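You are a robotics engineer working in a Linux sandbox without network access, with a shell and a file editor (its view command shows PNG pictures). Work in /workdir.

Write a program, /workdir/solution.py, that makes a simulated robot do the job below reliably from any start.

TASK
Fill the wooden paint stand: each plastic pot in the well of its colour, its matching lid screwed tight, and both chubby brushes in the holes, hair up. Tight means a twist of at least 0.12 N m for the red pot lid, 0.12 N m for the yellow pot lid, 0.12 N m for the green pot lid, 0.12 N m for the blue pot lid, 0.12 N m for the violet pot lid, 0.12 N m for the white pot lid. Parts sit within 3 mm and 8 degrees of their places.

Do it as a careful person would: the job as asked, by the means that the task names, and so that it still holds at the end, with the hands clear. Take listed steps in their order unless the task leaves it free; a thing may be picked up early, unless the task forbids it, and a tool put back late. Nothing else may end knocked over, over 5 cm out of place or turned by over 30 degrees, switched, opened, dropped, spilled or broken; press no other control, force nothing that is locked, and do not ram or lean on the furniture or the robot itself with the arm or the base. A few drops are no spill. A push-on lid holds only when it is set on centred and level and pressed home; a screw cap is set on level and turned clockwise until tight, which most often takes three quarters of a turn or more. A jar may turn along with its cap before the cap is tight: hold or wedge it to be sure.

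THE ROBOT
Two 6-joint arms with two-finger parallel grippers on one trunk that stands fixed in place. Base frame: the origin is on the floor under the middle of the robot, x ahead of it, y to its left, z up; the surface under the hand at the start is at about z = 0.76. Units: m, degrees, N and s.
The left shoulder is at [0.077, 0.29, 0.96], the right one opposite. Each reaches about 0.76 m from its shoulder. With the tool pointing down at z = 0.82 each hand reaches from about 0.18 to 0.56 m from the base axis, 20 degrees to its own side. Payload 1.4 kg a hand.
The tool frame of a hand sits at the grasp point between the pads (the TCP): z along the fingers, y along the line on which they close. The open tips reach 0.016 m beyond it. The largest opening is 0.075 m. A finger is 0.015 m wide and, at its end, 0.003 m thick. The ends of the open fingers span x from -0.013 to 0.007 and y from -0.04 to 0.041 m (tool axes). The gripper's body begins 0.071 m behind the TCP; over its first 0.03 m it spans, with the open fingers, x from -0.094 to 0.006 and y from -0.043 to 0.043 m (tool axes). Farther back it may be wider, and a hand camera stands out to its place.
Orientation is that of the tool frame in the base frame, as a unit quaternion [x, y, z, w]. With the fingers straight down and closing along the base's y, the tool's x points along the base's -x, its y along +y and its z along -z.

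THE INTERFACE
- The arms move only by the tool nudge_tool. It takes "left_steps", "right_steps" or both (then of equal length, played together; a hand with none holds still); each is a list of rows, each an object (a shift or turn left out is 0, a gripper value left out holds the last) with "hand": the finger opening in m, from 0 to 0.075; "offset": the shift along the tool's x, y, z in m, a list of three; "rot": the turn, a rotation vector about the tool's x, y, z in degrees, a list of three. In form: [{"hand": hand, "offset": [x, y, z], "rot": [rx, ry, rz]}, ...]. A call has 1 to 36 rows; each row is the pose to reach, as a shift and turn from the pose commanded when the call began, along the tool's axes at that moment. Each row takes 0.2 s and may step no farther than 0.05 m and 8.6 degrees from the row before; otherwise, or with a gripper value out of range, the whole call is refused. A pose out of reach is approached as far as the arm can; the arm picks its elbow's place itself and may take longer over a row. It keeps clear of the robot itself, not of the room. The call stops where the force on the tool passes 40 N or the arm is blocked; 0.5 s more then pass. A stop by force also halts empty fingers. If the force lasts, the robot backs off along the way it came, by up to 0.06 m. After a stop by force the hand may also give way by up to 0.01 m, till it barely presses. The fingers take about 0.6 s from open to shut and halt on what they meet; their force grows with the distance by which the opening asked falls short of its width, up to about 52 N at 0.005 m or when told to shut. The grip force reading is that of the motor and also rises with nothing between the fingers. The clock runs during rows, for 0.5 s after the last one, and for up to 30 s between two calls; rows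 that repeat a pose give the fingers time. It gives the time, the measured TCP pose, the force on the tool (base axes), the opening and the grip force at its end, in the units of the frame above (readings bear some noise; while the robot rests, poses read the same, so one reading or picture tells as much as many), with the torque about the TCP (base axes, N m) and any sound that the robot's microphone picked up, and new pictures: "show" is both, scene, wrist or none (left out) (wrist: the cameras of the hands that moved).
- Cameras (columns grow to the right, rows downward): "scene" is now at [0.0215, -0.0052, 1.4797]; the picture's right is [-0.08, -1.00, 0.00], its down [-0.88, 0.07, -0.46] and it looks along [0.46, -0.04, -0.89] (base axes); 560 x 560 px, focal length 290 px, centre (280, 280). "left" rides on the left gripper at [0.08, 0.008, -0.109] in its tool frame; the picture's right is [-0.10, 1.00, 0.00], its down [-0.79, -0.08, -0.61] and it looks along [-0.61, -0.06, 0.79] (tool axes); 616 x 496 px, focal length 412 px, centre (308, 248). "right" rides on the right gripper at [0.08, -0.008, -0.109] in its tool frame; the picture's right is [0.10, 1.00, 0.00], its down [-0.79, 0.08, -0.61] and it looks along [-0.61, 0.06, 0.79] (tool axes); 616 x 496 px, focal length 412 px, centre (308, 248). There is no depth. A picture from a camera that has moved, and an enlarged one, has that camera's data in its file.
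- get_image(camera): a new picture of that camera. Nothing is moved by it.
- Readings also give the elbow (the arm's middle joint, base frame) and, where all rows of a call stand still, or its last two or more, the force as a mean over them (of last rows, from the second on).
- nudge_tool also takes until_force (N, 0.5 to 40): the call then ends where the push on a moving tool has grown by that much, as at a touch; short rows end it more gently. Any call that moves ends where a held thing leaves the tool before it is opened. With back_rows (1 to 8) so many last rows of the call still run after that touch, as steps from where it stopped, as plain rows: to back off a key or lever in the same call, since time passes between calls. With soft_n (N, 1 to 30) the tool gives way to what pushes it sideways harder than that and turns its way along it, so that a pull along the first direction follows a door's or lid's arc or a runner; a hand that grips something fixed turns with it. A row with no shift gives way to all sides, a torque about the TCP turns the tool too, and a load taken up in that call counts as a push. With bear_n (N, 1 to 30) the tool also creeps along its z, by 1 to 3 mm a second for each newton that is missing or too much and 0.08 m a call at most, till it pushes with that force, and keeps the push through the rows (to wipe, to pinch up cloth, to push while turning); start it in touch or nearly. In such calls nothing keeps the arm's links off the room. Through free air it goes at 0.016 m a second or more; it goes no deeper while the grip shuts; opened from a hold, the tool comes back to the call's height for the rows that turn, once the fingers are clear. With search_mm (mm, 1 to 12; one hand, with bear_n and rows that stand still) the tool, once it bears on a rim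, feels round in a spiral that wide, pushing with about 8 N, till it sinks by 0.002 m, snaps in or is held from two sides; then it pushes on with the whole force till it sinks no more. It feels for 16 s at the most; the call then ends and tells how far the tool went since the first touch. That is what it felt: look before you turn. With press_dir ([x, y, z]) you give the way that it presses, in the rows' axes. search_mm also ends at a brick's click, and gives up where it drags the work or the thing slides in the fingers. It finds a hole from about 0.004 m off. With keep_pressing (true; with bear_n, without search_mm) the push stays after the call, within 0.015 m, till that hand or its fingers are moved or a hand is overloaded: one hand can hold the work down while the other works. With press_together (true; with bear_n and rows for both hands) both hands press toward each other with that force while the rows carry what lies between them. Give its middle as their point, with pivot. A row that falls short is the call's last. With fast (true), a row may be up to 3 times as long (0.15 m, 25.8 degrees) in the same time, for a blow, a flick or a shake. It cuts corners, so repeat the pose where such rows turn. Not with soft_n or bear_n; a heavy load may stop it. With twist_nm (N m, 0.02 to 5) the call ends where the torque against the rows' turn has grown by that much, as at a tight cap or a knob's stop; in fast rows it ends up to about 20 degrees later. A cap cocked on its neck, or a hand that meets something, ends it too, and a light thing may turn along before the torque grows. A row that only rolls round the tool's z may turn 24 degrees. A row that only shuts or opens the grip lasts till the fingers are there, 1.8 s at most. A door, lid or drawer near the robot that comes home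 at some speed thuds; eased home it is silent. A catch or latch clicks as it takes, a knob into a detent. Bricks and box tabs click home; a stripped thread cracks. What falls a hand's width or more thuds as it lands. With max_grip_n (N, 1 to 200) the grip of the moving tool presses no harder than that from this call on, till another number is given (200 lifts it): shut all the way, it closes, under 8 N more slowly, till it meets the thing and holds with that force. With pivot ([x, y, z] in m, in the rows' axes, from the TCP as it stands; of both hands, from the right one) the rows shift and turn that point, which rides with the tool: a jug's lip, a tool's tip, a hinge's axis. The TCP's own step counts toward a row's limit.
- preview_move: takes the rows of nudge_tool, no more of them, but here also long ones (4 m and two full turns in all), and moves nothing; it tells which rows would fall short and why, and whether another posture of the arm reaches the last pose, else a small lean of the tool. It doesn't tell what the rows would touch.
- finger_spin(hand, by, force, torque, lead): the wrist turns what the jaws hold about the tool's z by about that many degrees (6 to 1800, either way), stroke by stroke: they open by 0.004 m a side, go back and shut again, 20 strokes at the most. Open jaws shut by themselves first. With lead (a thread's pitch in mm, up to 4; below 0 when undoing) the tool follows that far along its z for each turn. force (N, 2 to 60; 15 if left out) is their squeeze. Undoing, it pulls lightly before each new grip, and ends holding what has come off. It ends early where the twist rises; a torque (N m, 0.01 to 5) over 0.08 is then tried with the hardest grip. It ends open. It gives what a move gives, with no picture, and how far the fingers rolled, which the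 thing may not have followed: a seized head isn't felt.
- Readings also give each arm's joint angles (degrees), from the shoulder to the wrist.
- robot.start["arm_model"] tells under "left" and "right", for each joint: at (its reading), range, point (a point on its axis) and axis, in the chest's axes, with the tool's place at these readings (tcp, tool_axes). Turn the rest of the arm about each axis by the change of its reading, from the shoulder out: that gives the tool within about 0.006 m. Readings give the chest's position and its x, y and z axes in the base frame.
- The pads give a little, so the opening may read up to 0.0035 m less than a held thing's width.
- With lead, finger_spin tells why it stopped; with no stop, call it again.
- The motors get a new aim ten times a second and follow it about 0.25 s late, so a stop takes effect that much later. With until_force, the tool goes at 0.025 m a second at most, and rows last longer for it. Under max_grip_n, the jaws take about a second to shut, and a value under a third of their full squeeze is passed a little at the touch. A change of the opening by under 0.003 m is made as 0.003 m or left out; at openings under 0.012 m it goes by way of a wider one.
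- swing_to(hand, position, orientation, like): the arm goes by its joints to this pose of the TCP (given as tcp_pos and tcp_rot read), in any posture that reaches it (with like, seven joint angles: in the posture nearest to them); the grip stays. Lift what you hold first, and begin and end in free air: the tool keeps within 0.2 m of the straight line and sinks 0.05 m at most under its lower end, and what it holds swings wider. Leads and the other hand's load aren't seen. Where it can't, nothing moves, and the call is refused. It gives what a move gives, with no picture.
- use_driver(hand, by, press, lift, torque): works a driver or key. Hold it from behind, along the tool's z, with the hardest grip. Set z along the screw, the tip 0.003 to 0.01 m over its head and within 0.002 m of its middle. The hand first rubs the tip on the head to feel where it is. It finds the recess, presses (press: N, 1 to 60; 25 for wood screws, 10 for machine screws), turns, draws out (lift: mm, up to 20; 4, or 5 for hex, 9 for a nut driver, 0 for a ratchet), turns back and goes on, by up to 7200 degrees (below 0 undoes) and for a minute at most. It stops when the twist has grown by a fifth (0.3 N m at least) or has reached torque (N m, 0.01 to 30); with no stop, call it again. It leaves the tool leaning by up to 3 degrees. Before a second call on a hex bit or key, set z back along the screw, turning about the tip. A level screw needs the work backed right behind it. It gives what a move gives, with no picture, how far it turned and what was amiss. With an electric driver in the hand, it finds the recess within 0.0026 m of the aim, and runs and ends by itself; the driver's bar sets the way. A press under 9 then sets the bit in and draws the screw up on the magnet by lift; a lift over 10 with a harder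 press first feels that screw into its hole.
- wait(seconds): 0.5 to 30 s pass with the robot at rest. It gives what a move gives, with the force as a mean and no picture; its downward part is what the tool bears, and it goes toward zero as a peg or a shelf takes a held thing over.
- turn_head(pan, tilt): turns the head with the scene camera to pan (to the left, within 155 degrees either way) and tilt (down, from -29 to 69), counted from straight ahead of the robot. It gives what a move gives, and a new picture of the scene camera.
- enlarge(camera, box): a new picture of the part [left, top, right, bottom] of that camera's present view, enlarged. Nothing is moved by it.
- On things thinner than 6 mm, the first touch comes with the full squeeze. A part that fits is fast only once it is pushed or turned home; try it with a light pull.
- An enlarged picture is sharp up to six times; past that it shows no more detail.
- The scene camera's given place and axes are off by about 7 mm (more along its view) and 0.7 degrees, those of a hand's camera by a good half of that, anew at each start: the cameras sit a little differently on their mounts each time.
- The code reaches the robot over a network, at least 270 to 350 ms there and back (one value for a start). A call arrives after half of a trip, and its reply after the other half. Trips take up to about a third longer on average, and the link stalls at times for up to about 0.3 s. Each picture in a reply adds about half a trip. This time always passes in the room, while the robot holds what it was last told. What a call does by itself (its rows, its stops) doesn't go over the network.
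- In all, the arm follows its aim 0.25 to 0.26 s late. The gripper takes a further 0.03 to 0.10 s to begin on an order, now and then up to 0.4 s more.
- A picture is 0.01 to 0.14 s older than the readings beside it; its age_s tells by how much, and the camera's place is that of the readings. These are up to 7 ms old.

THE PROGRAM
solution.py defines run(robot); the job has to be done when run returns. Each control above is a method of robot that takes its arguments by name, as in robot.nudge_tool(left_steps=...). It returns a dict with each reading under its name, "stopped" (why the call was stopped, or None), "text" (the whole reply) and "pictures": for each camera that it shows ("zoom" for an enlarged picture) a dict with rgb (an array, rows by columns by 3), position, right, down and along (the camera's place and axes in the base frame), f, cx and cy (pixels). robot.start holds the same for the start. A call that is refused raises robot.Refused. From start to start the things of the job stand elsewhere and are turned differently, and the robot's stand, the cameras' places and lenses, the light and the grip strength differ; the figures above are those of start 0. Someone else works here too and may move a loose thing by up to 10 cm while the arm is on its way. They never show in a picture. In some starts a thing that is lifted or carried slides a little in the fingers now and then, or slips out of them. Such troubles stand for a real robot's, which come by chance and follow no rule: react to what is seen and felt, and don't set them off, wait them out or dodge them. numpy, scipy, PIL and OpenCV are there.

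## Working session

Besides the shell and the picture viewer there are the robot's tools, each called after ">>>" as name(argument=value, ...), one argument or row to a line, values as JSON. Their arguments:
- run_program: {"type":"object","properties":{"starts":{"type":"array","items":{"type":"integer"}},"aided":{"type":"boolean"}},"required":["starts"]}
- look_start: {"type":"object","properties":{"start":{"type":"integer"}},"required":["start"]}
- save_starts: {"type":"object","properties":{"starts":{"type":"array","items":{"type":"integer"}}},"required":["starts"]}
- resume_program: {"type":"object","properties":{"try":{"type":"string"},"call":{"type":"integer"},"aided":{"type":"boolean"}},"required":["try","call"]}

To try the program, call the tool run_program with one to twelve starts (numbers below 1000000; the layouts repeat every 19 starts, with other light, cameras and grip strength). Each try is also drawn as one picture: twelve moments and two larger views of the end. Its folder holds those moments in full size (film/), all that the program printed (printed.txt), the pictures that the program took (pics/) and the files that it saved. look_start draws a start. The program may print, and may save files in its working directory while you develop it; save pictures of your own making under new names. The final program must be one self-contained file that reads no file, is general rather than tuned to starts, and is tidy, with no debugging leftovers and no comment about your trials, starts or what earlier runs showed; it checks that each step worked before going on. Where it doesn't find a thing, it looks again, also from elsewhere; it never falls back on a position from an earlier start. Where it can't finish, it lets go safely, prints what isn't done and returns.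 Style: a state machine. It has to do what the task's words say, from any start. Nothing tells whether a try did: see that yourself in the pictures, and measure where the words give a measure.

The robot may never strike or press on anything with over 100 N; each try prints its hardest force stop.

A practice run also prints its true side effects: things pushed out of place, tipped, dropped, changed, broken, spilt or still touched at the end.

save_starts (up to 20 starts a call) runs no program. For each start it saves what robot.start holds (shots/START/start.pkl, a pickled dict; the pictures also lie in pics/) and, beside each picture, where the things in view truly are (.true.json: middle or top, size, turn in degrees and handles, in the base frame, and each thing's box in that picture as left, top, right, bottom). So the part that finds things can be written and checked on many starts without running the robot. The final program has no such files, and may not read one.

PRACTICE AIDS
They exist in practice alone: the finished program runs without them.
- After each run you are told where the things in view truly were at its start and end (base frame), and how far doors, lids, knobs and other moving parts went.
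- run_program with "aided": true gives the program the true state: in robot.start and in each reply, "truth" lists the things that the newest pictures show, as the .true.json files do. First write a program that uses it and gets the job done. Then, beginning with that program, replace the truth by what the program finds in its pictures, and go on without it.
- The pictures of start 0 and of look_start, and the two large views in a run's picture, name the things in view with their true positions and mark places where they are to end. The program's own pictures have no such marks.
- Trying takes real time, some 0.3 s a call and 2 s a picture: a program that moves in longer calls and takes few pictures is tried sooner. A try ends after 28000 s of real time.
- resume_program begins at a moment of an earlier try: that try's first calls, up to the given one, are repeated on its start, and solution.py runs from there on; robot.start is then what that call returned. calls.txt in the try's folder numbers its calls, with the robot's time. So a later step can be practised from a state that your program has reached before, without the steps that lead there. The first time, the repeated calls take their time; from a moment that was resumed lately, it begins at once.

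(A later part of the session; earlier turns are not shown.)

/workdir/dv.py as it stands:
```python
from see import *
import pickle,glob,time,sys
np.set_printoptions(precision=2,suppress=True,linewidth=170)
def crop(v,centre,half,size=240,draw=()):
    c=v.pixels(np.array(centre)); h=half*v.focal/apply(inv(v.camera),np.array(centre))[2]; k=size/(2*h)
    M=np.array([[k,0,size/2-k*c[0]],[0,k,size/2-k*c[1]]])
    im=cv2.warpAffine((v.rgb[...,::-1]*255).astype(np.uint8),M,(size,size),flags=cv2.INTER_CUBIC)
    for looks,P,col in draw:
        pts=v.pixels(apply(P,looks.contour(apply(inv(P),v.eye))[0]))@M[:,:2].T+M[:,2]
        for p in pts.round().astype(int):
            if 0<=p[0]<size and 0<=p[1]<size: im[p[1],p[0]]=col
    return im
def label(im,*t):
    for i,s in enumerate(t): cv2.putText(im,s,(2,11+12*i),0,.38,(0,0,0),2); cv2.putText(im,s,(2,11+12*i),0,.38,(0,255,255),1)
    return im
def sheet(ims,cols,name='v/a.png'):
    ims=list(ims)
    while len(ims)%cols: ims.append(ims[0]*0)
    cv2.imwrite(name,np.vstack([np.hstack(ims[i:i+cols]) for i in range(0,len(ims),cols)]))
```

>>> run_program(
  starts=[2,5,0,4,6,11],
  aided=true,
)

```text
start 2: the program ran to its end; ended at 2857 s after 1389 calls; force stops 0; side effects: none; picture: runs/030_start2/film.png
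truly, at the start (base frame, m): red paint pot middle [0.461, 0.356, 0.787], turned 59.0 degrees; yellow paint pot middle [0.359, 0.438, 0.787], turned 10.0 degrees; green paint pot middle [0.318, 0.256, 0.787], turned -175.0 degrees; blue paint pot middle [0.476, 0.289, 0.787], turned 36.0 degrees; violet paint pot middle [0.345, 0.381, 0.787], turned -25.0 degrees; white paint pot middle [0.473, 0.43, 0.787], turned -160.0 degrees; chubby paintbrush middle [0.397, 0.192, 0.784], turned -94.0 degrees; chubby paintbrush middle [0.407, -0.176, 0.784], turned -93.0 degrees; red pot lid middle [0.318, -0.223, 0.774], turned 175.0 degrees; yellow pot lid middle [0.475, -0.428, 0.772], turned 179.0 degrees; green pot lid middle [0.405, -0.241, 0.774], turned -7.0 degrees; blue pot lid middle [0.432, -0.318, 0.774], turned 113.0 degrees; violet pot lid middle [0.464, -0.257, 0.774], turned 92.0 degrees; white pot lid middle [0.34, -0.403, 0.774], turned 37.0 degrees; paint stand middle [0.415, 0.0, 0.774], turned -90.0 degrees; paint pot board middle [0.405, 0.305, 0.771], turned -94.0 degrees
truly, at the end (base frame, m): red paint pot middle [0.461, 0.087, 0.794], turned 74.0 degrees; yellow paint pot middle [0.391, 0.083, 0.794], turned -114.0 degrees; green paint pot middle [0.464, 0.022, 0.794], turned 178.0 degrees; blue paint pot middle [0.393, 0.019, 0.794], turned 50.0 degrees; violet paint pot middle [0.467, -0.042, 0.794], turned -31.0 degrees; white paint pot middle [0.397, -0.046, 0.794], turned -176.0 degrees; chubby paintbrush middle [0.461, -0.124, 0.838], turned -56.0 degrees; chubby paintbrush middle [0.468, -0.095, 0.845], turned -53.0 degrees; red pot lid middle [0.461, 0.087, 0.809], turned 101.0 degrees; yellow pot lid middle [0.391, 0.083, 0.809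], turned -46.0 degrees; green pot lid middle [0.464, 0.022, 0.809], turned -135.0 degrees; blue pot lid middle [0.393, 0.019, 0.809], turned 47.0 degrees; violet pot lid middle [0.467, -0.042, 0.809], turned -4.0 degrees; white pot lid middle [0.397, -0.046, 0.809], turned -29.0 degrees; wide flat paintbrush middle [0.563, -0.119, 0.794], turned 64.0 degrees; lid board middle [0.402, -0.284, 0.771], turned -93.0 degrees
trouble: the chubby brush is not where it was
trouble: the chubby brush does not go into its hole
trouble: the chubby brush is not seen in its place
trouble: no hand can get at the chubby brush
trouble: the chubby brush is not where it was
trouble: the chubby brush is not where it was
not done: chubby brush
not done: chubby brush
END #1389 t=2856 real=1683 done 6 troubles 8

start 5: the program ran to its end; ended at 2547 s after 1258 calls; force stops 0; side effects: none; picture: runs/030_start5/film.png
truly, at the start (base frame, m): red paint pot middle [0.235, 0.271, 0.783], turned 1.0 degrees; yellow paint pot middle [0.241, 0.205, 0.783], turned -2.0 degrees; green paint pot middle [0.383, 0.16, 0.787], turned 30.0 degrees; blue paint pot middle [0.259, 0.337, 0.787], turned 16.0 degrees; violet paint pot middle [0.322, 0.28, 0.787], turned -18.0 degrees; white paint pot middle [0.441, 0.341, 0.783], turned -172.0 degrees; chubby paintbrush middle [0.35, 0.105, 0.784], turned -87.0 degrees; chubby paintbrush middle [0.298, -0.289, 0.784], turned -84.0 degrees; red pot lid middle [0.235, -0.38, 0.774], turned -11.0 degrees; yellow pot lid middle [0.34, -0.527, 0.774], turned 129.0 degrees; green pot lid middle [0.375, -0.409, 0.774], turned 1.0 degrees; blue pot lid middle [0.271, -0.431, 0.774], turned -84.0 degrees; violet pot lid middle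 [0.299, -0.349, 0.774], turned -75.0 degrees; white pot lid middle [0.235, -0.491, 0.774], turned -89.0 degrees; paint stand middle [0.365, -0.1, 0.774], turned -90.0 degrees; paint pot board middle [0.344, 0.218, 0.771], turned -87.0 degrees
truly, at the end (base frame, m): chubby paintbrush middle [0.405, -0.201, 0.845], turned -118.0 degrees; chubby paintbrush middle [0.335, -0.2, 0.845], turned -9.0 degrees; red pot lid middle [0.411, -0.013, 0.809], turned -89.0 degrees; yellow pot lid middle [0.338, -0.013, 0.809], turned 81.0 degrees; green pot lid middle [0.41, -0.078, 0.809], turned -147.0 degrees; blue pot lid middle [0.339, -0.079, 0.809], turned 177.0 degrees; violet pot lid middle [0.41, -0.144, 0.809], turned 155.0 degrees; white pot lid middle [0.339, -0.143, 0.809], turned -165.0 degrees; lid board middle [0.31, -0.399, 0.771], turned -84.0 degrees; postcard-size canvas board middle [0.515, 0.525, 0.762], turned -95.0 degrees
trouble: the chubby brush does not go into its hole
END #1258 t=2544 real=1464 done 8 troubles 1

start 0: the program ran to its end; ended at 3492 s after 1817 calls; force stops 0; side effects: pot blue is still touched; lid blue is still touched; picture: runs/030_start0/film.png
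truly, at the start (base frame, m): red paint pot middle [0.444, 0.357, 0.787], turned 78.0 degrees; yellow paint pot middle [0.299, 0.411, 0.778], turned -172.0 degrees; green paint pot middle [0.281, 0.196, 0.783], turned -61.0 degrees; blue paint pot middle [0.451, 0.202, 0.787], turned 30.0 degrees; violet paint pot middle [0.378, 0.202, 0.787], turned 129.0 degrees; white paint pot middle [0.381, 0.393, 0.783], turned 105.0 degrees; chubby paintbrush middle [0.386, 0.127, 0.784], turned -90.0 degrees; chubby paintbrush middle [0.383, -0.238, 0.784], turned -89.0 degrees; red pot lid middle [0.472, -0.318, 0.774], turned -3.0 degrees; yellow pot lid middle [0.413, -0.477, 0.774], turned -79.0 degrees; green pot lid middle [0.392, -0.396, 0.774], turned -107.0 degrees; blue pot lid middle [0.414, -0.3, 0.774], turned -133.0 degrees; violet pot lid middle [0.482, -0.417, 0.772], turned 2.0 degrees; white pot lid middle [0.295, -0.483, 0.771], turned 77.0 degrees; paint pot board middle [0.385, 0.24, 0.771], turned -90.0 degrees; paint stand middle [0.415, -0.05, 0.774], turned -90.0 degrees
truly, at the end (base frame, m): red paint pot middle [0.46, 0.038, 0.794], turned -171.0 degrees; yellow paint pot middle [0.389, 0.038, 0.794], turned 141.0 degrees; blue paint pot middle [0.342, -0.002, 0.977], turned 145.0 degrees; white paint pot middle [0.381, 0.393, 0.783], turned 105.0 degrees; chubby paintbrush middle [0.386, 0.127, 0.784], turned -90.0 degrees; chubby paintbrush middle [0.383, -0.238, 0.784], turned -89.0 degrees; red pot lid middle [0.46, 0.038, 0.809], turned -3.0 degrees; yellow pot lid middle [0.389, 0.038, 0.809], turned 44.0 degrees; blue pot lid middle [0.344, -0.017, 0.979], turned -163.0 degrees; violet pot lid middle [0.459, -0.093, 0.809], turned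 1.0 degrees; paint stand middle [0.415, -0.05, 0.774], turned -90.0 degrees; wide flat paintbrush middle [0.563, -0.169, 0.794], turned 64.0 degrees; violet paint jar middle [0.605, -0.067, 0.779], turned -98.0 degrees; mixing cup middle [0.582, -0.136, 0.775], turned -91.0 degrees; paint pot board middle [0.385, 0.24, 0.771], turned -90.0 degrees; grass painting middle [0.611, -0.051, 0.76], its own corners [[0.537, 0.053, 0.76], [0.54, -0.158, 0.76], [0.688, -0.155, 0.76], [0.687, 0.055, 0.76]], 100% lying open
truly, parts that move: spare paint drawer slides from 0 (shut) to 320 (open) mm: 0 at the start, 0 to 0 on the way, 0 at the end; pen drawer slides from 0 (shut) to 320 (open) mm: 0 at the start, 0 to 0 on the way, 0 at the end
trouble: the yellow pot is not where it was
trouble: the yellow lid does not come tight
trouble: the blue lid does not come tight
trouble: the blue lid does not come tight
not done: blue
not done: white
not done: chubby brush
not done: chubby brush
END #1817 t=3492 real=2193 done 4 troubles 8

start 4: the program ran to its end; ended at 3496 s after 1706 calls; force stops 1, the hardest at 40 N; side effects: none; picture: runs/030_start4/film.png
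truly, at the start (base frame, m): red paint pot middle [0.355, 0.428, 0.778], turned 88.0 degrees; yellow paint pot middle [0.447, 0.48, 0.787], turned -113.0 degrees; green paint pot middle [0.488, 0.306, 0.787], turned 171.0 degrees; blue paint pot middle [0.554, 0.311, 0.787], turned -4.0 degrees; violet paint pot middle [0.509, 0.484, 0.787], turned 169.0 degrees; white paint pot middle [0.393, 0.332, 0.787], turned -170.0 degrees; chubby paintbrush middle [0.462, 0.261, 0.784], turned -97.0 degrees; chubby paintbrush middle [0.485, -0.138, 0.784], turned -93.0 degrees; red pot lid middle [0.394, -0.219, 0.774], turned -176.0 degrees; yellow pot lid middle [0.572, -0.391, 0.77], turned 62.0 degrees; green pot lid middle [0.385, -0.386, 0.771], turned 81.0 degrees; blue pot lid middle [0.46, -0.324, 0.774], turned -169.0 degrees; violet pot lid middle [0.476, -0.182, 0.774], turned -93.0 degrees; white pot lid middle [0.579, -0.269, 0.771], turned 169.0 degrees; paint pot board middle [0.476, 0.374, 0.771], turned -97.0 degrees; paint stand middle [0.515, 0.05, 0.774], turned -90.0 degrees
truly, at the end (base frame, m): red paint pot middle [0.375, -0.07, 0.779], turned 169.0 degrees; chubby paintbrush middle [0.558, -0.052, 0.845], turned -56.0 degrees; red pot lid middle [0.375, -0.07, 0.794], turned 10.0 degrees; yellow pot lid middle [0.488, 0.133, 0.809], turned -64.0 degrees; green pot lid middle [0.56, 0.07, 0.809], turned 61.0 degrees; blue pot lid middle [0.49, 0.069, 0.809], turned -4.0 degrees; violet pot lid middle [0.562, 0.006, 0.809], turned -158.0 degrees; paint stand middle [0.516, 0.047, 0.774], turned -89.0 degrees; lid board middle [0.479, -0.249, 0.771], turned -93.0 degrees; wide flat paintbrush middle [0.663, -0.069, 0.794], turned 64.0 degrees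; mixing cup middle [0.682, -0.036, 0.775], turned -91.0 degrees; violet paint jar middle [0.705, 0.033, 0.779], turned -98.0 degrees; spare paint drawer middle [0.554, -0.33, 0.656], slid to 0.0 (shut 0.0, open 0.32); grass painting middle [0.711, 0.05, 0.76], its own corners [[0.637, 0.153, 0.76], [0.64, -0.058, 0.76], [0.788, -0.054, 0.76], [0.787, 0.155, 0.76]], 100% lying open; spare mixing cup middle [0.71, -0.255, 0.775], turned -50.0 degrees; bottle cap middle [0.67, 0.25, 0.766], turned -90.0 degrees
truly, parts that move: pen drawer slides from 0 (shut) to 320 (open) mm: 0 at the start, 0 to 0 on the way, 0 at the end; spare paint drawer slides from 0 (shut) to 320 (open) mm: 0 at the start, 0 to 0 on the way, 0 at the end
trouble: the right hand does not hold the red pot
trouble: the chubby brush does not go into its hole
trouble: the right arm stopped in row 24 (right hand): the arm was blocked; the commanded pose is now the meas
trouble: the right arm finds no free way
trouble: the right hand does not hold the red lid
trouble: the left arm stopped in row 1 (left hand): the arm was blocked (hand on something outside); the comma
trouble: the left arm stopped in row 2 (left hand): the force on the tool passed its limit at 40 N (the readin
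not done: red
END #1706 t=3496 real=1929 done 7 troubles 9

start 6: the program ran to its end; ended at 2695 s after 1338 calls; force stops 0; side effects: pot blue on the floor; lid blue on the floor; picture: runs/030_start6/film.png
truly, at the start (base frame, m): red paint pot middle [0.579, 0.264, 0.787], turned -115.0 degrees; yellow paint pot middle [0.639, 0.386, 0.783], turned -98.0 degrees; green paint pot middle [0.468, 0.186, 0.787], turned 127.0 degrees; blue paint pot middle [0.58, 0.19, 0.787], turned -88.0 degrees; violet paint pot middle [0.477, 0.272, 0.787], turned 28.0 degrees; white paint pot middle [0.471, 0.334, 0.787], turned 176.0 degrees; chubby paintbrush middle [0.538, 0.123, 0.784], turned -90.0 degrees; chubby paintbrush middle [0.496, -0.234, 0.784], turned -85.0 degrees; red pot lid middle [0.449, -0.325, 0.774], turned -72.0 degrees; yellow pot lid middle [0.502, -0.432, 0.774], turned -66.0 degrees; green pot lid middle [0.525, -0.323, 0.774], turned 159.0 degrees; blue pot lid middle [0.601, -0.286, 0.771], turned -40.0 degrees; violet pot lid middle [0.435, -0.487, 0.772], turned 81.0 degrees; white pot lid middle [0.611, -0.406, 0.772], turned 65.0 degrees; lid board middle [0.506, -0.345, 0.771], turned -85.0 degrees; paint pot board middle [0.538, 0.236, 0.771], turned -90.0 degrees
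truly, at the end (base frame, m): violet paint pot middle [0.613, -0.091, 0.794], turned -153.0 degrees; chubby paintbrush middle [0.538, 0.123, 0.784], turned -90.0 degrees; chubby paintbrush middle [0.608, -0.147, 0.845], turned -33.0 degrees; red pot lid middle [0.61, 0.04, 0.809], turned -146.0 degrees; yellow pot lid middle [0.539, 0.038, 0.809], turned -100.0 degrees; green pot lid middle [0.611, -0.024, 0.809], turned 147.0 degrees; violet pot lid middle [0.613, -0.091, 0.809], turned 104.0 degrees; white pot lid middle [0.542, -0.091, 0.809], turned 53.0 degrees; lid board middle [0.506, -0.345, 0.771], turned -85.0 degrees; spare paint drawer middle [0.603, -0.43, 0.656], slid to 0.0 (shut 0.0, open 0.32)
truly, parts that move: pen drawer slides from 0 (shut) to 320 (open) mm: 0 at the start, 0 to 0 on the way, 0 at the end; spare paint drawer slides from 0 (shut) to 320 (open) mm: 0 at the start, 0 to 0 on the way, 0 at the end
trouble: the right arm stopped in row 9 (right hand): the held thing left the tool; the commanded pose is now 
trouble: not found: blue jar
trouble: the chubby brush is not seen in its place
trouble: the chubby brush is not where it was
trouble: the chubby brush is not where it was
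not done: blue
not done: chubby brush
not done: chubby brush
END #1338 t=2694 real=1575 done 5 troubles 8

start 11: the program ran to its end; ended at 581 s after 272 calls; force stops 0; side effects: lid green is still touched; picture: runs/030_start11/film.png
truly, at the start (base frame, m): red paint pot middle [0.43, 0.5, 0.787], turned 111.0 degrees; yellow paint pot middle [0.333, 0.472, 0.787], turned 168.0 degrees; green paint pot middle [0.251, 0.334, 0.787], turned -138.0 degrees; blue paint pot middle [0.354, 0.328, 0.787], turned -69.0 degrees; violet paint pot middle [0.27, 0.484, 0.787], turned -163.0 degrees; white paint pot middle [0.277, 0.398, 0.787], turned -73.0 degrees; chubby paintbrush middle [0.333, 0.259, 0.784], turned -95.0 degrees; chubby paintbrush middle [0.316, -0.163, 0.784], turned -85.0 degrees; red pot lid middle [0.297, -0.29, 0.774], turned -108.0 degrees; yellow pot lid middle [0.413, -0.396, 0.774], turned -67.0 degrees; green pot lid middle [0.326, -0.365, 0.774], turned -3.0 degrees; blue pot lid middle [0.349, -0.217, 0.774], turned 108.0 degrees; violet pot lid middle [0.414, -0.214, 0.773], turned -17.0 degrees; white pot lid middle [0.241, -0.386, 0.773], turned -3.0 degrees; paint stand middle [0.365, 0.05, 0.774], turned -90.0 degrees; paint pot board middle [0.343, 0.372, 0.771], turned -95.0 degrees
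truly, at the end (base frame, m): red paint pot middle [0.251, -0.037, 0.779], turned -5.0 degrees; yellow paint pot middle [0.333, 0.472, 0.787], turned 168.0 degrees; green paint pot middle [0.25, 0.061, 0.779], turned 172.0 degrees; blue paint pot middle [0.354, 0.328, 0.787], turned -69.0 degrees; violet paint pot middle [0.27, 0.484, 0.787], turned -163.0 degrees; white paint pot middle [0.277, 0.398, 0.787], turned -73.0 degrees; chubby paintbrush middle [0.333, 0.259, 0.784], turned -95.0 degrees; chubby paintbrush middle [0.316, -0.163, 0.784], turned -85.0 degrees; red pot lid middle [0.251, -0.037, 0.798], turned -93.0 degrees; yellow pot lid middle [0.412, -0.397, 0.774], turned -68.0 degrees; green pot lid middle [0.201, -0.55, 1.016], turned -4.0 degrees; blue pot lid middle [0.349, -0.218, 0.774], turned 108.0 degrees; violet pot lid middle [0.414, -0.214, 0.773], turned -16.0 degrees; white pot lid middle [0.24, -0.387, 0.773], turned -4.0 degrees; paint pot board middle [0.343, 0.372, 0.771], turned -95.0 degrees; lid board middle [0.325, -0.274, 0.771], turned -85.0 degrees
not done: red
not done: green
not done: violet
not done: yellow
not done: blue
not done: white
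not done: chubby brush
not done: chubby brush
END #272 t=579 real=336 done 0 troubles 8
```

```bash
cd /workdir && cat runs/030_start11/log.txt | cut -c1-200 | head -120
```

```text
#0 set_up  t=0 real=0
  stand [369.9  50.8 788. ] off [4.9 0.8 0. ]
#5 survey  t=14 real=7
  lost []
#8 calibrate  t=14 real=50
#30 calibrate  t=90 real=74
#51 stage_pot red t=144 real=96
  #55 rest red pot 1 [436.9 505.6 788.8] m0.87 err [2.1 4.8 1.8] tilt 1/0
  #58 rest red pot 2 [434.8 504.  791.6] m0.86 err [-0.   3.1  4.6] tilt 0/0
  #65 take left red pot grip [0.9 0.  5.7] lean -0/0.0 w 34.6
  #68 held left red pot 1 moved [-1.5 -0.1  1.1] 1.0 deg m0.91 err [0.6 1.3 3.8] tilt 2/1
  #72 held left red pot 1 moved [ 0.  -0.  -0.1] 0.1 deg m0.93 err [-0.  -0.4 -0.8] tilt 0/1
  #78 down left [254.7 -39.  779. ]
#78 set_lid red t=190 real=116
  #84 rest red lid 1 [ 300.4 -291.3  774.2] m0.93 err [-1.4 -2.1  0.2] tilt 1/0
  #87 rest red lid 2 [ 301. -291.  774.] m0.93 err [-0.9 -1.8  0. ] tilt 2/0
  #94 take right red lid grip [-1.   0.  11.7] lean -0/-0.0 w 35.6
  #97 held right red lid 1 moved [-0.4 -0.1  0. ] 2.7 deg m0.97 err [-1.5 -0.9  0.3] tilt 2/0
  #100 held right red lid 1 moved [ 0.1 -0.  -0.2] 0.3 deg m0.92 err [-1.3 -0.4 -0.6] tilt 0/2
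  #102 rest red pot 1 [254.4 -38.9 779.4] m0.91 err [-1.5  0.3  0.4] tilt 0/0
  #111 INSERT right red lid True [ 0.4  0.1 -1.2] tilt 0.2 grip [-1.3 -0.2 11.5] lean -3/0.8 w 35.6
#113 screw_lid red t=252 real=147
trouble: the right hand does not hold the red lid
#160 recover red t=341 real=184
#160 survey red t=341 real=184
  lost []
#165 stage_pot red t=350 real=194
#165 screw_lid red t=350 real=194
trouble: the red lid is not on its pot
#170 recover red t=368 real=200
#170 survey red t=368 real=200
  lost []
#175 stage_pot red t=378 real=209
#175 screw_lid red t=378 real=209
trouble: the red lid is not on its pot
#180 recover red t=395 real=214
#180 survey red t=395 real=214
  lost []
#185 stage_pot green t=405 real=224
  #190 rest green pot 1 [254.5 333.5 779.6] m0.68 err [-1.3 -1.4 -7.4] tilt 5/0
  #193 rest green pot 2 [257.  336.6 788.1] m0.86 err [1.1 1.8 1.1] tilt 0/0
  #199 take left green pot grip [-0.1 -0.   5.1] lean 0/0.0 w 34.4
  #202 held left green pot 1 moved [-1.5 -0.1  0.8] 1.3 deg m0.90 err [1.2 2.1 0.5] tilt 1/0
  #206 held left green pot 1 moved [-0.1 -0.   0.1] 0.1 deg m0.92 err [-0.2 -1.7 -0.7] tilt 0/1
  #212 down left [254.9  61.  779. ]
#212 set_lid green t=458 real=250
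  #218 rest green lid 1 [ 329.2 -363.8  777.4] m0.99 err [-1.7  0.4  3.4] tilt 1/0
  #221 rest green lid 2 [ 329.4 -364.2  775. ] m0.97 err [-1.5 -0.1  1. ] tilt 1/0
  #232 take right green lid grip [-0.4 -0.  10.9] lean -0/0.0 w 35.6
  #235 held right green lid 1 moved [-1.5  0.1 -0.6] 0.1 deg m0.97 err [-2.2 -1.7  1.3] tilt 2/1
  #239 held right green lid 1 moved [ 0. -0. -0.] 0.6 deg m0.98 err [-1.  -0.5  0.6] tilt 1/2
trouble: the green pot is not where it was
#241 recover green t=510 real=276
#241 survey green t=510 real=276
  lost []
#246 stage_pot green t=520 real=287
#246 set_lid green t=520 real=287
  #250 held right green lid 1 moved [-0.1  0.   0.2] 0.5 deg m0.98 err [-0.3  0.1  0.4] tilt 1/1
trouble: the green pot is not where it was
#252 recover green t=537 real=297
#252 survey green t=537 real=297
  lost []
#257 stage_pot green t=547 real=307
#257 set_lid green t=547 real=307
  #261 held right green lid 1 moved [ 0.  -0.  -0.1] 0.5 deg m0.98 err [-0.9  0.2  0.5] tilt 0/0
trouble: the green pot is not where it was
#263 recover green t=563 real=317
#263 survey green t=563 real=317
  lost []
#268 put_aside violet t=573 real=327
trouble: the right arm finds no free way
#268 recover violet t=573 real=328
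#268 survey violet t=573 real=328
  lost []
#272 put_aside violet t=579 real=335
trouble: the right arm finds no free way
#272 recover violet t=579 real=336
not done: red
not done: green
not done: violet
not done: yellow
not done: blue
not done: white
not done: chubby brush
not done: chubby brush
END #272 t=579 real=336 done 0 troubles 8
```

```bash
cd /workdir && grep -n -E "plant_brush" runs/030_start2/log.txt | head -1; awk '/plant_brush/{f=1} f' runs/030_start2/log.txt | cut -c1-200 | head -90
```

```text
217:#1151 plant_brush chubby brush t=2328 real=1286
#1151 plant_brush chubby brush t=2328 real=1286
  #1156 rest chubby brush 1 [ 411.5 -168.2  784.7] m0.86 err [-0.4 -1.7  0.7] tilt 93/90
  #1159 rest chubby brush 2 [ 412.8 -168.6  783.7] m0.83 err [ 0.9 -2.1 -0.3] tilt 90/90
  #1166 take right chubby brush grip [41.3  0.  15.9] lean -82/-0.0 w 10.1
  #1177 anchor [ 0.6  2.8 -1. ] [-0.1 -0.1  0.2]
  #1179 held right chubby brush 2 moved [ 1.3 -1.7 -1.8] 1.5 deg m0.76 err [ 1.4 -0.8 -1.8] tilt 2/1
  #1184 INSERT right chubby brush True [ 2.1  1.3 -1.2] tilt 1.7 grip [42.6 -1.7 14.1] lean -84/-0.2 w 10.1
  SEATED chubby brush off [ 0.4 -0.2  1. ] tilt 0
#1187 inspect chubby brush t=2402 real=1326
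trouble: the chubby brush is not seen in its place
#1190 recover chubby brush t=2412 real=1329
#1190 survey chubby brush t=2412 real=1329
  lost ['chubby brush']
#1193 seek chubby brush t=2412 real=1336
#1201 plant_brush chubby brush t=2412 real=1359
trouble: the chubby brush is not where it was
#1206 recover chubby brush t=2450 real=1368
#1206 survey chubby brush t=2450 real=1368
  lost []
#1211 plant_brush chubby brush t=2458 real=1373
trouble: the chubby brush is not where it was
#1215 recover chubby brush t=2468 real=1377
#1215 survey chubby brush t=2468 real=1377
  lost []
#1219 plant_brush chubby brush t=2475 real=1381
  #1224 rest chubby brush 1 [400.1 199.9 783.1] m0.76 err [-0.8  3.4 -0.9] tilt 91/90
  #1227 rest chubby brush 2 [399.4 199.  783.8] m0.76 err [-1.6  2.5 -0.2] tilt 90/90
  #1234 take left chubby brush grip [2.5 0.  4.6] lean -120/-0.0 w 10.8
  #1241 held left chubby brush 1 moved [ 6.  -0.3 -3.2] 2.9 deg m0.80 err [-4.3  3.6 -3.7] tilt 62/60
  #1245 held left chubby brush 2 moved [ 1.4 -0.9  0.6] 2.4 deg m0.67 err [-2.7 -0.9 -1.7] tilt 59/60
  #1252 take right chubby brush grip [24.4 -0.  39.2] lean -37/0.0 w 10.3
  #1266 anchor [ 0.7  3.1 -0.8] [-0.   0.   0.2]
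  #1268 held right chubby brush 2 moved [-0.   0.7  2.6] 1.1 deg m0.74 err [ 1.4  0.6 -2. ] tilt 2/2
  #1272 INSERT right chubby brush False [-0.   9.  20.8] tilt 1.7 grip [24.4  0.7 41.8] lean -36/-0.2 w 10.3
  #1279 anchor [ 0.4  3.1 -0.8] [0.  0.  0.1]
  #1281 held right chubby brush 2 moved [0.1 1.1 0.2] 1.1 deg m0.72 err [ 0.6  0.3 -1.9] tilt 2/2
  #1285 INSERT right chubby brush False [-3.3 -4.  20.7] tilt 0.5 grip [24.5  1.9 42. ] lean -35/-0.7 w 10.3
  #1292 anchor [-0.5  3.8 -0.9] [-0.1  0.  -0.6]
  #1294 held right chubby brush 2 moved [ 2.7  2.4 -1.4] 2.4 deg m0.66 err [-2.6  0.8 -2.3] tilt 4/4
  #1297 INSERT right chubby brush False [-1.6 -0.6 20.3] tilt 0.4 grip [27.2  4.2 40.6] lean -38/-1.0 w 10.1
  #1304 anchor [-2.9  4.8 -0.7] [-0.   0.  -1.9]
  #1306 held right chubby brush 2 moved [ 3.6  4.1 -3.4] 8.5 deg m0.60 err [-7.6  0.  -2. ] tilt 9/6
  #1313 anchor [-4.7  5.  -0. ] [ 0.2 -0.  -2. ]
  #1315 held right chubby brush 2 moved [-0.8  2.1 -3.2] 1.6 deg m0.72 err [-10.1   2.1   1.7] tilt 2/2
  #1319 INSERT right chubby brush False [-3.2  6.3 23. ] tilt 2.0 grip [30.  10.5 34. ] lean -46/-0.5 w 10.3
trouble: the chubby brush does not go into its hole
#1319 recover chubby brush t=2694 real=1547
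#1319 survey chubby brush t=2694 real=1547
  lost []
#1324 plant_brush chubby brush t=2705 real=1559
  #1334 anchor [-8.8  5.   1. ] [ 0.3 -0.1 -1.4]
  #1336 held right chubby brush 2 moved [ 0.6 -0.   9.1] 4.1 deg m0.53 err [-6.3 13.2 -7.1] tilt 4/8
  #1341 INSERT right chubby brush False [ 3.8  6.1 16.6] tilt 2.8 grip [30.6 10.4 43.1] lean -50/-0.9 w 10.1
  #1349 anchor [-8.5  5.5  1.2] [ 0.3 -0.1 -1.5]
  #1351 held right chubby brush 2 moved [-10.    1.3   4. ] 3.0 deg m0.51 err [-3.7 25.3 -1.2] tilt 3/8
  #1357 INSERT right chubby brush True [ 3.  -1.5 -3.1] tilt 0.8 grip [20.6 11.7 47.1] lean -53/-2.6 w 10.1
  SEATED chubby brush off [12.4  4.8  1. ] tilt 4
#1360 inspect chubby brush t=2780 real=1613
trouble: the chubby brush is not seen in its place
#1363 recover chubby brush t=2791 real=1618
#1363 survey chubby brush t=2791 real=1618
  lost ['chubby brush']
#1366 seek chubby brush t=2791 real=1626
#1374 plant_brush chubby brush t=2791 real=1652
trouble: no hand can get at the chubby brush
#1374 recover chubby brush t=2791 real=1652
#1374 survey chubby brush t=2791 real=1652
  lost ['chubby brush']
#1377 plant_brush chubby brush t=2791 real=1662
trouble: the chubby brush is not where it was
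#1381 recover chubby brush t=2834 real=1668
#1381 survey chubby brush t=2834 real=1668
  lost ['chubby brush']
#1385 plant_brush chubby brush t=2840 real=1677
trouble: the chubby brush is not where it was
#1389 recover chubby brush t=2856 real=1683
not done: chubby brush
not done: chubby brush
END #1389 t=2856 real=1683 done 6 troubles 8
```

```bash
cd /workdir && sed -n 110,172p runs/030_start11/calls.txt | cut -c1-220; cat rv.py
```

```text
110 245.8 s nudge_tool
111 248.2 s nudge_tool
112 250.1 s nudge_tool
113 252.1 s nudge_tool
114 253.4 s nudge_tool
115 258.8 s nudge_tool
116 260.1 s wait
117 260.5 s enlarge
118 262.0 s nudge_tool
119 263.2 s nudge_tool
120 264.4 s nudge_tool
121 265.6 s nudge_tool
122 266.9 s nudge_tool
123 268.1 s nudge_tool
124 269.3 s nudge_tool
125 270.5 s nudge_tool
126 271.9 s nudge_tool
127 273.3 s nudge_tool
128 278.9 s nudge_tool
129 281.7 s nudge_tool
130 283.8 s nudge_tool
131 285.2 s nudge_tool
132 290.8 s nudge_tool
133 293.6 s nudge_tool
134 294.8 s nudge_tool
135 296.0 s nudge_tool
136 297.2 s nudge_tool
137 298.4 s nudge_tool
138 299.6 s nudge_tool
139 300.8 s nudge_tool
140 301.9 s nudge_tool
141 303.2 s nudge_tool
142 304.7 s nudge_tool
143 310.3 s nudge_tool
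144 313.1 s nudge_tool
145 315.9 s nudge_tool
146 317.4 s nudge_tool
147 323.0 s nudge_tool
148 325.8 s nudge_tool
149 327.0 s nudge_tool
150 328.2 s nudge_tool
151 329.4 s nudge_tool
152 330.6 s nudge_tool
153 331.9 s nudge_tool
154 333.1 s nudge_tool
155 334.3 s nudge_tool
156 335.5 s nudge_tool
157 336.7 s nudge_tool
158 337.9 s nudge_tool
159 339.0 s nudge_tool
160 340.6 s nudge_tool
161 346.3 s nudge_tool
162 349.5 s nudge_tool
163 349.9 s enlarge
164 350.6 s enlarge
165 351.1 s enlarge
166 357.4 s nudge_tool
167 363.0 s nudge_tool
168 366.5 s nudge_tool
169 367.8 s wait
170 368.1 s enlarge
171 374.1 s nudge_tool
172 377.5 s nudge_tool
# rv.py RUN n n n ... : show logged views with the last fit drawn
from dv import *
def load(run):
    V={}
    for n,(cam,f,c,op,im,fits) in pickle.load(open(glob.glob(f'runs/{run}*')[0]+'/views.pkl','rb')).items():
        v=View(dict(rgb=cv2.imdecode(im,1)[...,::-1],f=f,cx=c[0]+.5,cy=c[1]+.5),cam); v.open=(cv2.imdecode(op,0)>0).astype(np.float32); v.fits=fits; V[n]=v
    for c in pickle.load(open(glob.glob(f'runs/{run}*')[0]+'/cases.pkl','rb')):
        for n in c[1]:
            if c[5][0] is not None: V[n].fits.append((c[3][:2],c[5][0],c[5][1]))
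    return V
def show(v,fits=None,w=420,text=''):
    im=(v.rgb[...,::-1]*255).astype(np.uint8).copy(); k=w/im.shape[1]; im=cv2.resize(im,None,fx=k,fy=k,interpolation=cv2.INTER_AREA)
    op=cv2.resize(v.open,im.shape[1::-1]); im[(op>0.05)&(op<.95)]=(0,255,0)
    for of,P,s in (v.fits[-1:] if fits is None else fits):
        looks=StandLooks() if of=='stand' else looks_of(Thing(*of,None))
        for p in ((v.pixels(apply(P,looks.contour(apply(inv(P),v.eye))[0]))+.5)*k-.5).round().astype(int):
            if 0<=p[0]<im.shape[1] and 0<=p[1]<im.shape[0]: im[p[1]:p[1]+2,p[0]:p[0]+2]=(0,255,255)
        text+=' %.2f'%s
    out=np.zeros((int(w*496/616)+1,w,3),np.uint8) if v.rgb.shape[0]!=v.rgb.shape[1] else np.zeros((w,w,3),np.uint8); out[:im.shape[0]]=im[:out.shape[0]]
    return label(out,text)
if __name__=='__main__':
    V=load(sys.argv[1]); ns=[]
    for a in sys.argv[2:]:
        lo,hi=map(int,(a+'-'+a).split('-')[:2]); ns+=[n for n in V if lo<=n<=hi]
    w=420 if len(ns)<=9 else 320
    ims=[show(V[n],w=w,text=str(n)) for n in ns]; h=max(i.shape[0] for i in ims)
    sheet([np.pad(i,((0,h-i.shape[0]),(0,0),(0,0))) for i in ims],min(len(ims),3 if len(ns)<=9 else 4))
```

```bash
cd /workdir && cat runs/030_start0/log.txt | cut -c1-170 | grep -v -E "held|anchor|lost \[\]" | head -150
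```

```text
#0 set_up  t=0 real=0
  stand [417.  -43.3 788. ] off [2.  6.7 0. ]
#6 survey  t=15 real=7
#9 calibrate  t=15 real=57
#30 calibrate  t=91 real=82
#51 stage_pot red t=145 real=105
  #56 rest red pot 1 [447.4 367.2 789.6] m0.89 err [1.5 3.4 2.6] tilt 1/0
  #59 rest red pot 2 [446.3 366.9 791.3] m0.87 err [0.4 3.2 4.3] tilt 0/0
  #66 take left red pot grip [-0.3 -0.   5.1] lean -0/-0.0 w 34.6
  #77 down left [282.  -42.9 779. ]
#77 set_lid red t=192 real=127
  #84 rest red lid 1 [ 470.3 -313.6  774.5] m0.94 err [-3.7 -2.4  0.5] tilt 1/0
  #87 rest red lid 2 [ 470.6 -315.2  775. ] m0.95 err [-3.4 -3.9  1. ] tilt 2/0
  #94 take right red lid grip [ 0. -0. 13.] lean 0/0.0 w 35.6
  #102 rest red pot 1 [282.6 -45.8 787.2] m0.74 err [-4.4 -1.5  8.2] tilt 3/0
  #112 INSERT right red lid True [-0.8 -1.4 -0.2] tilt 0.4 grip [ 0.9 -0.3 13.4] lean -3/-0.4 w 35.6
#114 screw_lid red t=259 real=161
#157 tighten_lid red t=363 real=216
  #174 take left red jar grip [-1.1 -0.  15.7] lean -180/-0.0 w 34.6
trouble: the red lid does not come tight
#230 recover red t=473 real=296
#230 survey red t=473 real=296
#235 stage_pot red t=484 real=310
  #245 down right [282.  -42.9 779. ]
#245 screw_lid red t=507 real=323
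#288 tighten_lid red t=616 real=375
  #305 take left red jar grip [ 1.3 -0.  16.7] lean 180/0.0 w 34.6
  twists 16 0 9 6 15 14 12 11 19 15 20 20 21 15 21 24 38
#327 seat_jar red t=686 real=418
  #341 INSERT right red jar True [-1.  -0.1 -2.7] tilt 0.4 grip [ 0.9 -0.3 24.2] lean 1/-0.2 w 36.0
  SEATED red jar off [-0.2  1.1  0. ] tilt 0
#344 inspect red t=716 real=437
  INSPECT red jar 0.64 [-0.7  0.4 -0.1] tilt 1.0
#348 survey red t=732 real=442
#351 stage_pot green t=732 real=447
  #356 rest green pot 1 [283.8 203.9 784.5] m0.87 err [0.9 1.1 1.5] tilt 20/20
  #359 rest green pot 2 [283.  203.9 783.3] m0.86 err [0.1 1.1 0.3] tilt 20/20
  #366 take left green pot grip [-0.3 -0.   5.7] lean -0/-0.0 w 34.6
  #378 down left [282.  -42.9 779. ]
#378 set_lid green t=783 real=470
  #384 rest green lid 1 [ 389.9 -391.8  774.6] m0.98 err [-4.1 -2.5  0.6] tilt 1/0
  #387 rest green lid 2 [ 390.4 -392.7  776.4] m0.97 err [-3.5 -3.5  2.4] tilt 1/0
  #394 take right green lid grip [ 0.4  0.  13.4] lean -0/-0.0 w 36.0
  #402 rest green pot 1 [279.9 -42.8 780.2] m0.90 err [-3.   0.5  1.2] tilt 0/0
  #410 INSERT right green lid True [-0.8 -0.1 -1.2] tilt 0.1 grip [-1.1 -0.2 14.4] lean -2/-0.0 w 36.0
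#412 screw_lid green t=846 real=500
#455 tighten_lid green t=952 real=556
  #473 take left green jar grip [ 0.2 -0.  16.1] lean -180/0.0 w 34.6
trouble: the green lid does not come tight
#564 recover green t=1103 real=662
#564 survey green t=1103 real=662
#569 stage_pot green t=1113 real=674
  #579 down right [282.  -42.9 779. ]
#579 screw_lid green t=1136 real=689
#624 tighten_lid green t=1245 real=750
  #641 take left green jar grip [-0.7 -0.  16.3] lean -180/-0.0 w 34.6
trouble: the green lid does not come tight
#700 recover green t=1356 real=845
#700 survey green t=1356 real=845
#705 stage_pot green t=1367 real=860
  #715 down right [282.  -42.9 779. ]
#715 screw_lid green t=1392 real=877
#760 tighten_lid green t=1502 real=938
  #777 take left green jar grip [-0.3 -0.  15.6] lean -180/-0.0 w 34.6
  twists 10 0 10 14 15 19 14 17 16 33 39
#793 seat_jar green t=1566 real=978
  #806 INSERT right green jar True [-0.5 -0.2 -3.2] tilt 0.3 grip [ 0.1 -0.3 25.1] lean 1/0.4 w 36.0
  SEATED green jar off [0.9 0.1 0. ] tilt 0
#809 inspect green t=1595 real=995
  INSPECT green jar 0.67 [-0.6  0.1 -0.1] tilt 1.0
#812 survey green t=1604 real=998
#815 stage_pot violet t=1604 real=1002
  #820 rest violet pot 1 [380.  210.8 787.9] m0.91 err [0.  2.1 0.9] tilt 2/0
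  #823 rest violet pot 2 [380.7 210.5 789. ] m0.88 err [0.7 1.8 2. ] tilt 0/0
  #830 take left violet pot grip [-0.7 -0.   4.8] lean -0/0.0 w 34.6
  #842 down left [282.  -42.9 779. ]
#842 set_lid violet t=1655 real=1025
  #848 rest violet lid 1 [ 482.2 -417.5  773.5] m0.89 err [-1.8 -7.3  1.5] tilt 20/19
  #851 rest violet lid 2 [ 480.6 -417.6  772.9] m0.91 err [-3.4 -7.3  0.9] tilt 20/19
  #858 take right violet lid grip [ 0.7  0.  14.3] lean -15/-0.0 w 36.0
  #866 rest violet pot 1 [280.4 -42.4 778.8] m0.77 err [-1.6  1.8 -0.2] tilt 1/0
  #875 INSERT right violet lid True [-0.3 -0.5 -1.2] tilt 0.4 grip [ 1.2 -0.3 14.8] lean -13/-0.5 w 36.0
#877 screw_lid violet t=1717 real=1056
#923 tighten_lid violet t=1824 real=1106
  #940 take left violet jar grip [-1.6 -0.  16. ] lean -180/-0.0 w 34.6
trouble: the violet lid does not come tight
#997 recover violet t=1932 real=1183
#997 survey violet t=1932 real=1183
#1002 stage_pot violet t=1943 real=1195
  #1012 down right [282.  -42.9 779. ]
#1012 screw_lid violet t=1968 real=1208
#1058 tighten_lid violet t=2079 real=1266
  #1075 take left violet jar grip [-0.  -0.  15.1] lean 180/0.0 w 34.6
  twists 16 0 13 8 11 10 10 12 15 21 15 17 20 18 21 25 36
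#1097 seat_jar violet t=2150 real=1321
  #1111 INSERT right violet jar False [ 2.8  1.5 11. ] tilt 0.7 grip [-1.3 -0.3 25.9] lean 1/0.2 w 35.6
  #1124 INSERT right violet jar True [ 0.1 -0.7 -3. ] tilt 0.0 grip [-1.4 -0.3 25.9] lean 1/0.3 w 35.6
  SEATED violet jar off [-0.9  0.1  0. ] tilt 0
#1127 inspect violet t=2199 real=1355
  INSPECT violet jar 0.69 [-1.9 -0.2 -0.3] tilt 0.7
#1130 survey violet t=2207 real=1359
#1133 stage_pot yellow t=2207 real=1362
  #1137 rest yellow pot 1 [302.  421.5 781.5] m0.81 err [1.  3.7 3.5] tilt 90/90
trouble: the yellow pot is not where it was
#1140 recover yellow t=2224 real=1369
#1140 survey yellow t=2224 real=1369
#1144 stage_pot yellow t=2229 real=1374
  #1150 rest yellow pot 1 [303.2 419.6 780.5] m0.81 err [2.2 1.8 2.5] tilt 90/90
  #1153 rest yellow pot 2 [302.1 422.2 782.8] m0.65 err [1.1 4.4 4.8] tilt 90/90
  #1160 take left yellow pot grip [1.7 0.  7.6] lean 112/-0.0 w 34.6
  #1181 take right yellow pot grip [-0.  0.  6.] lean -15/-0.0 w 34.6
  #1195 down right [282.  -42.9 779. ]
#1195 set_lid yellow t=2340 real=1429
  #1200 rest yellow lid 1 [ 410.2 -475.3  778.5] m0.87 err [-3.7 -5.1  4.5] tilt 6/0
  #1203 rest yellow lid 2 [ 410.  -474.1  776.1] m0.87 err [-4.  -3.8  2.1] tilt 5/0
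  #1210 take right yellow lid grip [-1.1  0.  15.6] lean 0/-0.0 w 36.0
  #1219 rest yellow pot 1 [281.3 -42.8 781.1] m0.84 err [-3.7 -1.5  2.1] tilt 0/0
  #1228 INSERT right yellow lid True [-0.4 -0.5 -0.7] tilt 0.2 grip [-0.4 -0.4 14.5] lean 2/0.3 w 36.0
#1230 screw_lid yellow t=2401 real=1467
#1275 tighten_lid yellow t=2507 real=1524
  #1292 take left yellow jar grip [-0.4 -0.  15.8] lean -180/0.0 w 34.6
trouble: the yellow lid does not come tight
#1344 recover yellow t=2611 real=1602
#1344 survey yellow t=2611 real=1602
#1349 stage_pot yellow t=2622 real=1616
  #1360 down right [282.  -42.9 779. ]
#1360 screw_lid yellow t=2652 real=1636
#1405 tighten_lid yellow t=2756 real=1692
  #1422 take left yellow jar grip [-0.2  0.  15.9] lean 180/0.0 w 34.6
  twists 18 0 6 13 14 14 21 19 18 18 23 24 26 24 25 25 27 29 38
#1446 seat_jar yellow t=2830 real=1752
  #1460 INSERT right yellow jar False [ 1.   2.2 11.2] tilt 1.1 grip [ 0.5 -0.3 25.3] lean 1/0.7 w 35.3
  #1474 INSERT right yellow jar True [-0.3 -0.8 -2.4] tilt 0.1 grip [ 0.4 -0.3 25.4] lean 1/0.9 w 35.3
  SEATED yellow jar off [-0.2  0.9  0. ] tilt 0
#1477 inspect yellow t=2880 real=1789
  INSPECT yellow jar 0.60 [-1.6  0.4 -0.2] tilt 1.6
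#1480 survey yellow t=2888 real=1793
#1483 stage_pot blue t=2888 real=1796
  #1488 rest blue pot 1 [453.4 209.6 788.6] m0.86 err [0.4 0.9 1.6] tilt 2/0
  #1491 rest blue pot 2 [453.  210.3 789.9] m0.85 err [0.  1.6 2.9] tilt 0/0
  #1498 take left blue pot grip [-1.8  0.   5.3] lean 0/0.0 w 34.6
  #1510 down left [282.  -42.9 779. ]
#1510 set_lid blue t=2941 real=1819
  #1517 rest blue lid 1 [ 414.1 -295.   774.8] m0.95 err [-1.9 -1.8  0.8] tilt 1/0
  #1520 rest blue lid 2 [ 414.3 -297.   774.9] m0.94 err [-1.7 -3.8  0.9] tilt 1/0
  #1527 take right blue lid grip [-0.8  0.  14.5] lean 0/-0.0 w 36.0
  #1535 rest blue pot 1 [281.  -43.8 780.8] m0.83 err [-2.   1.4  1.8] tilt 1/0
  #1544 INSERT right blue lid True [ 0.2 -0.1 -0.9] tilt 0.4 grip [ 1.  -0.3 14.2] lean -1/0.3 w 35.6
#1546 screw_lid blue t=3006 real=1853
#1594 tighten_lid blue t=3116 real=1914
```

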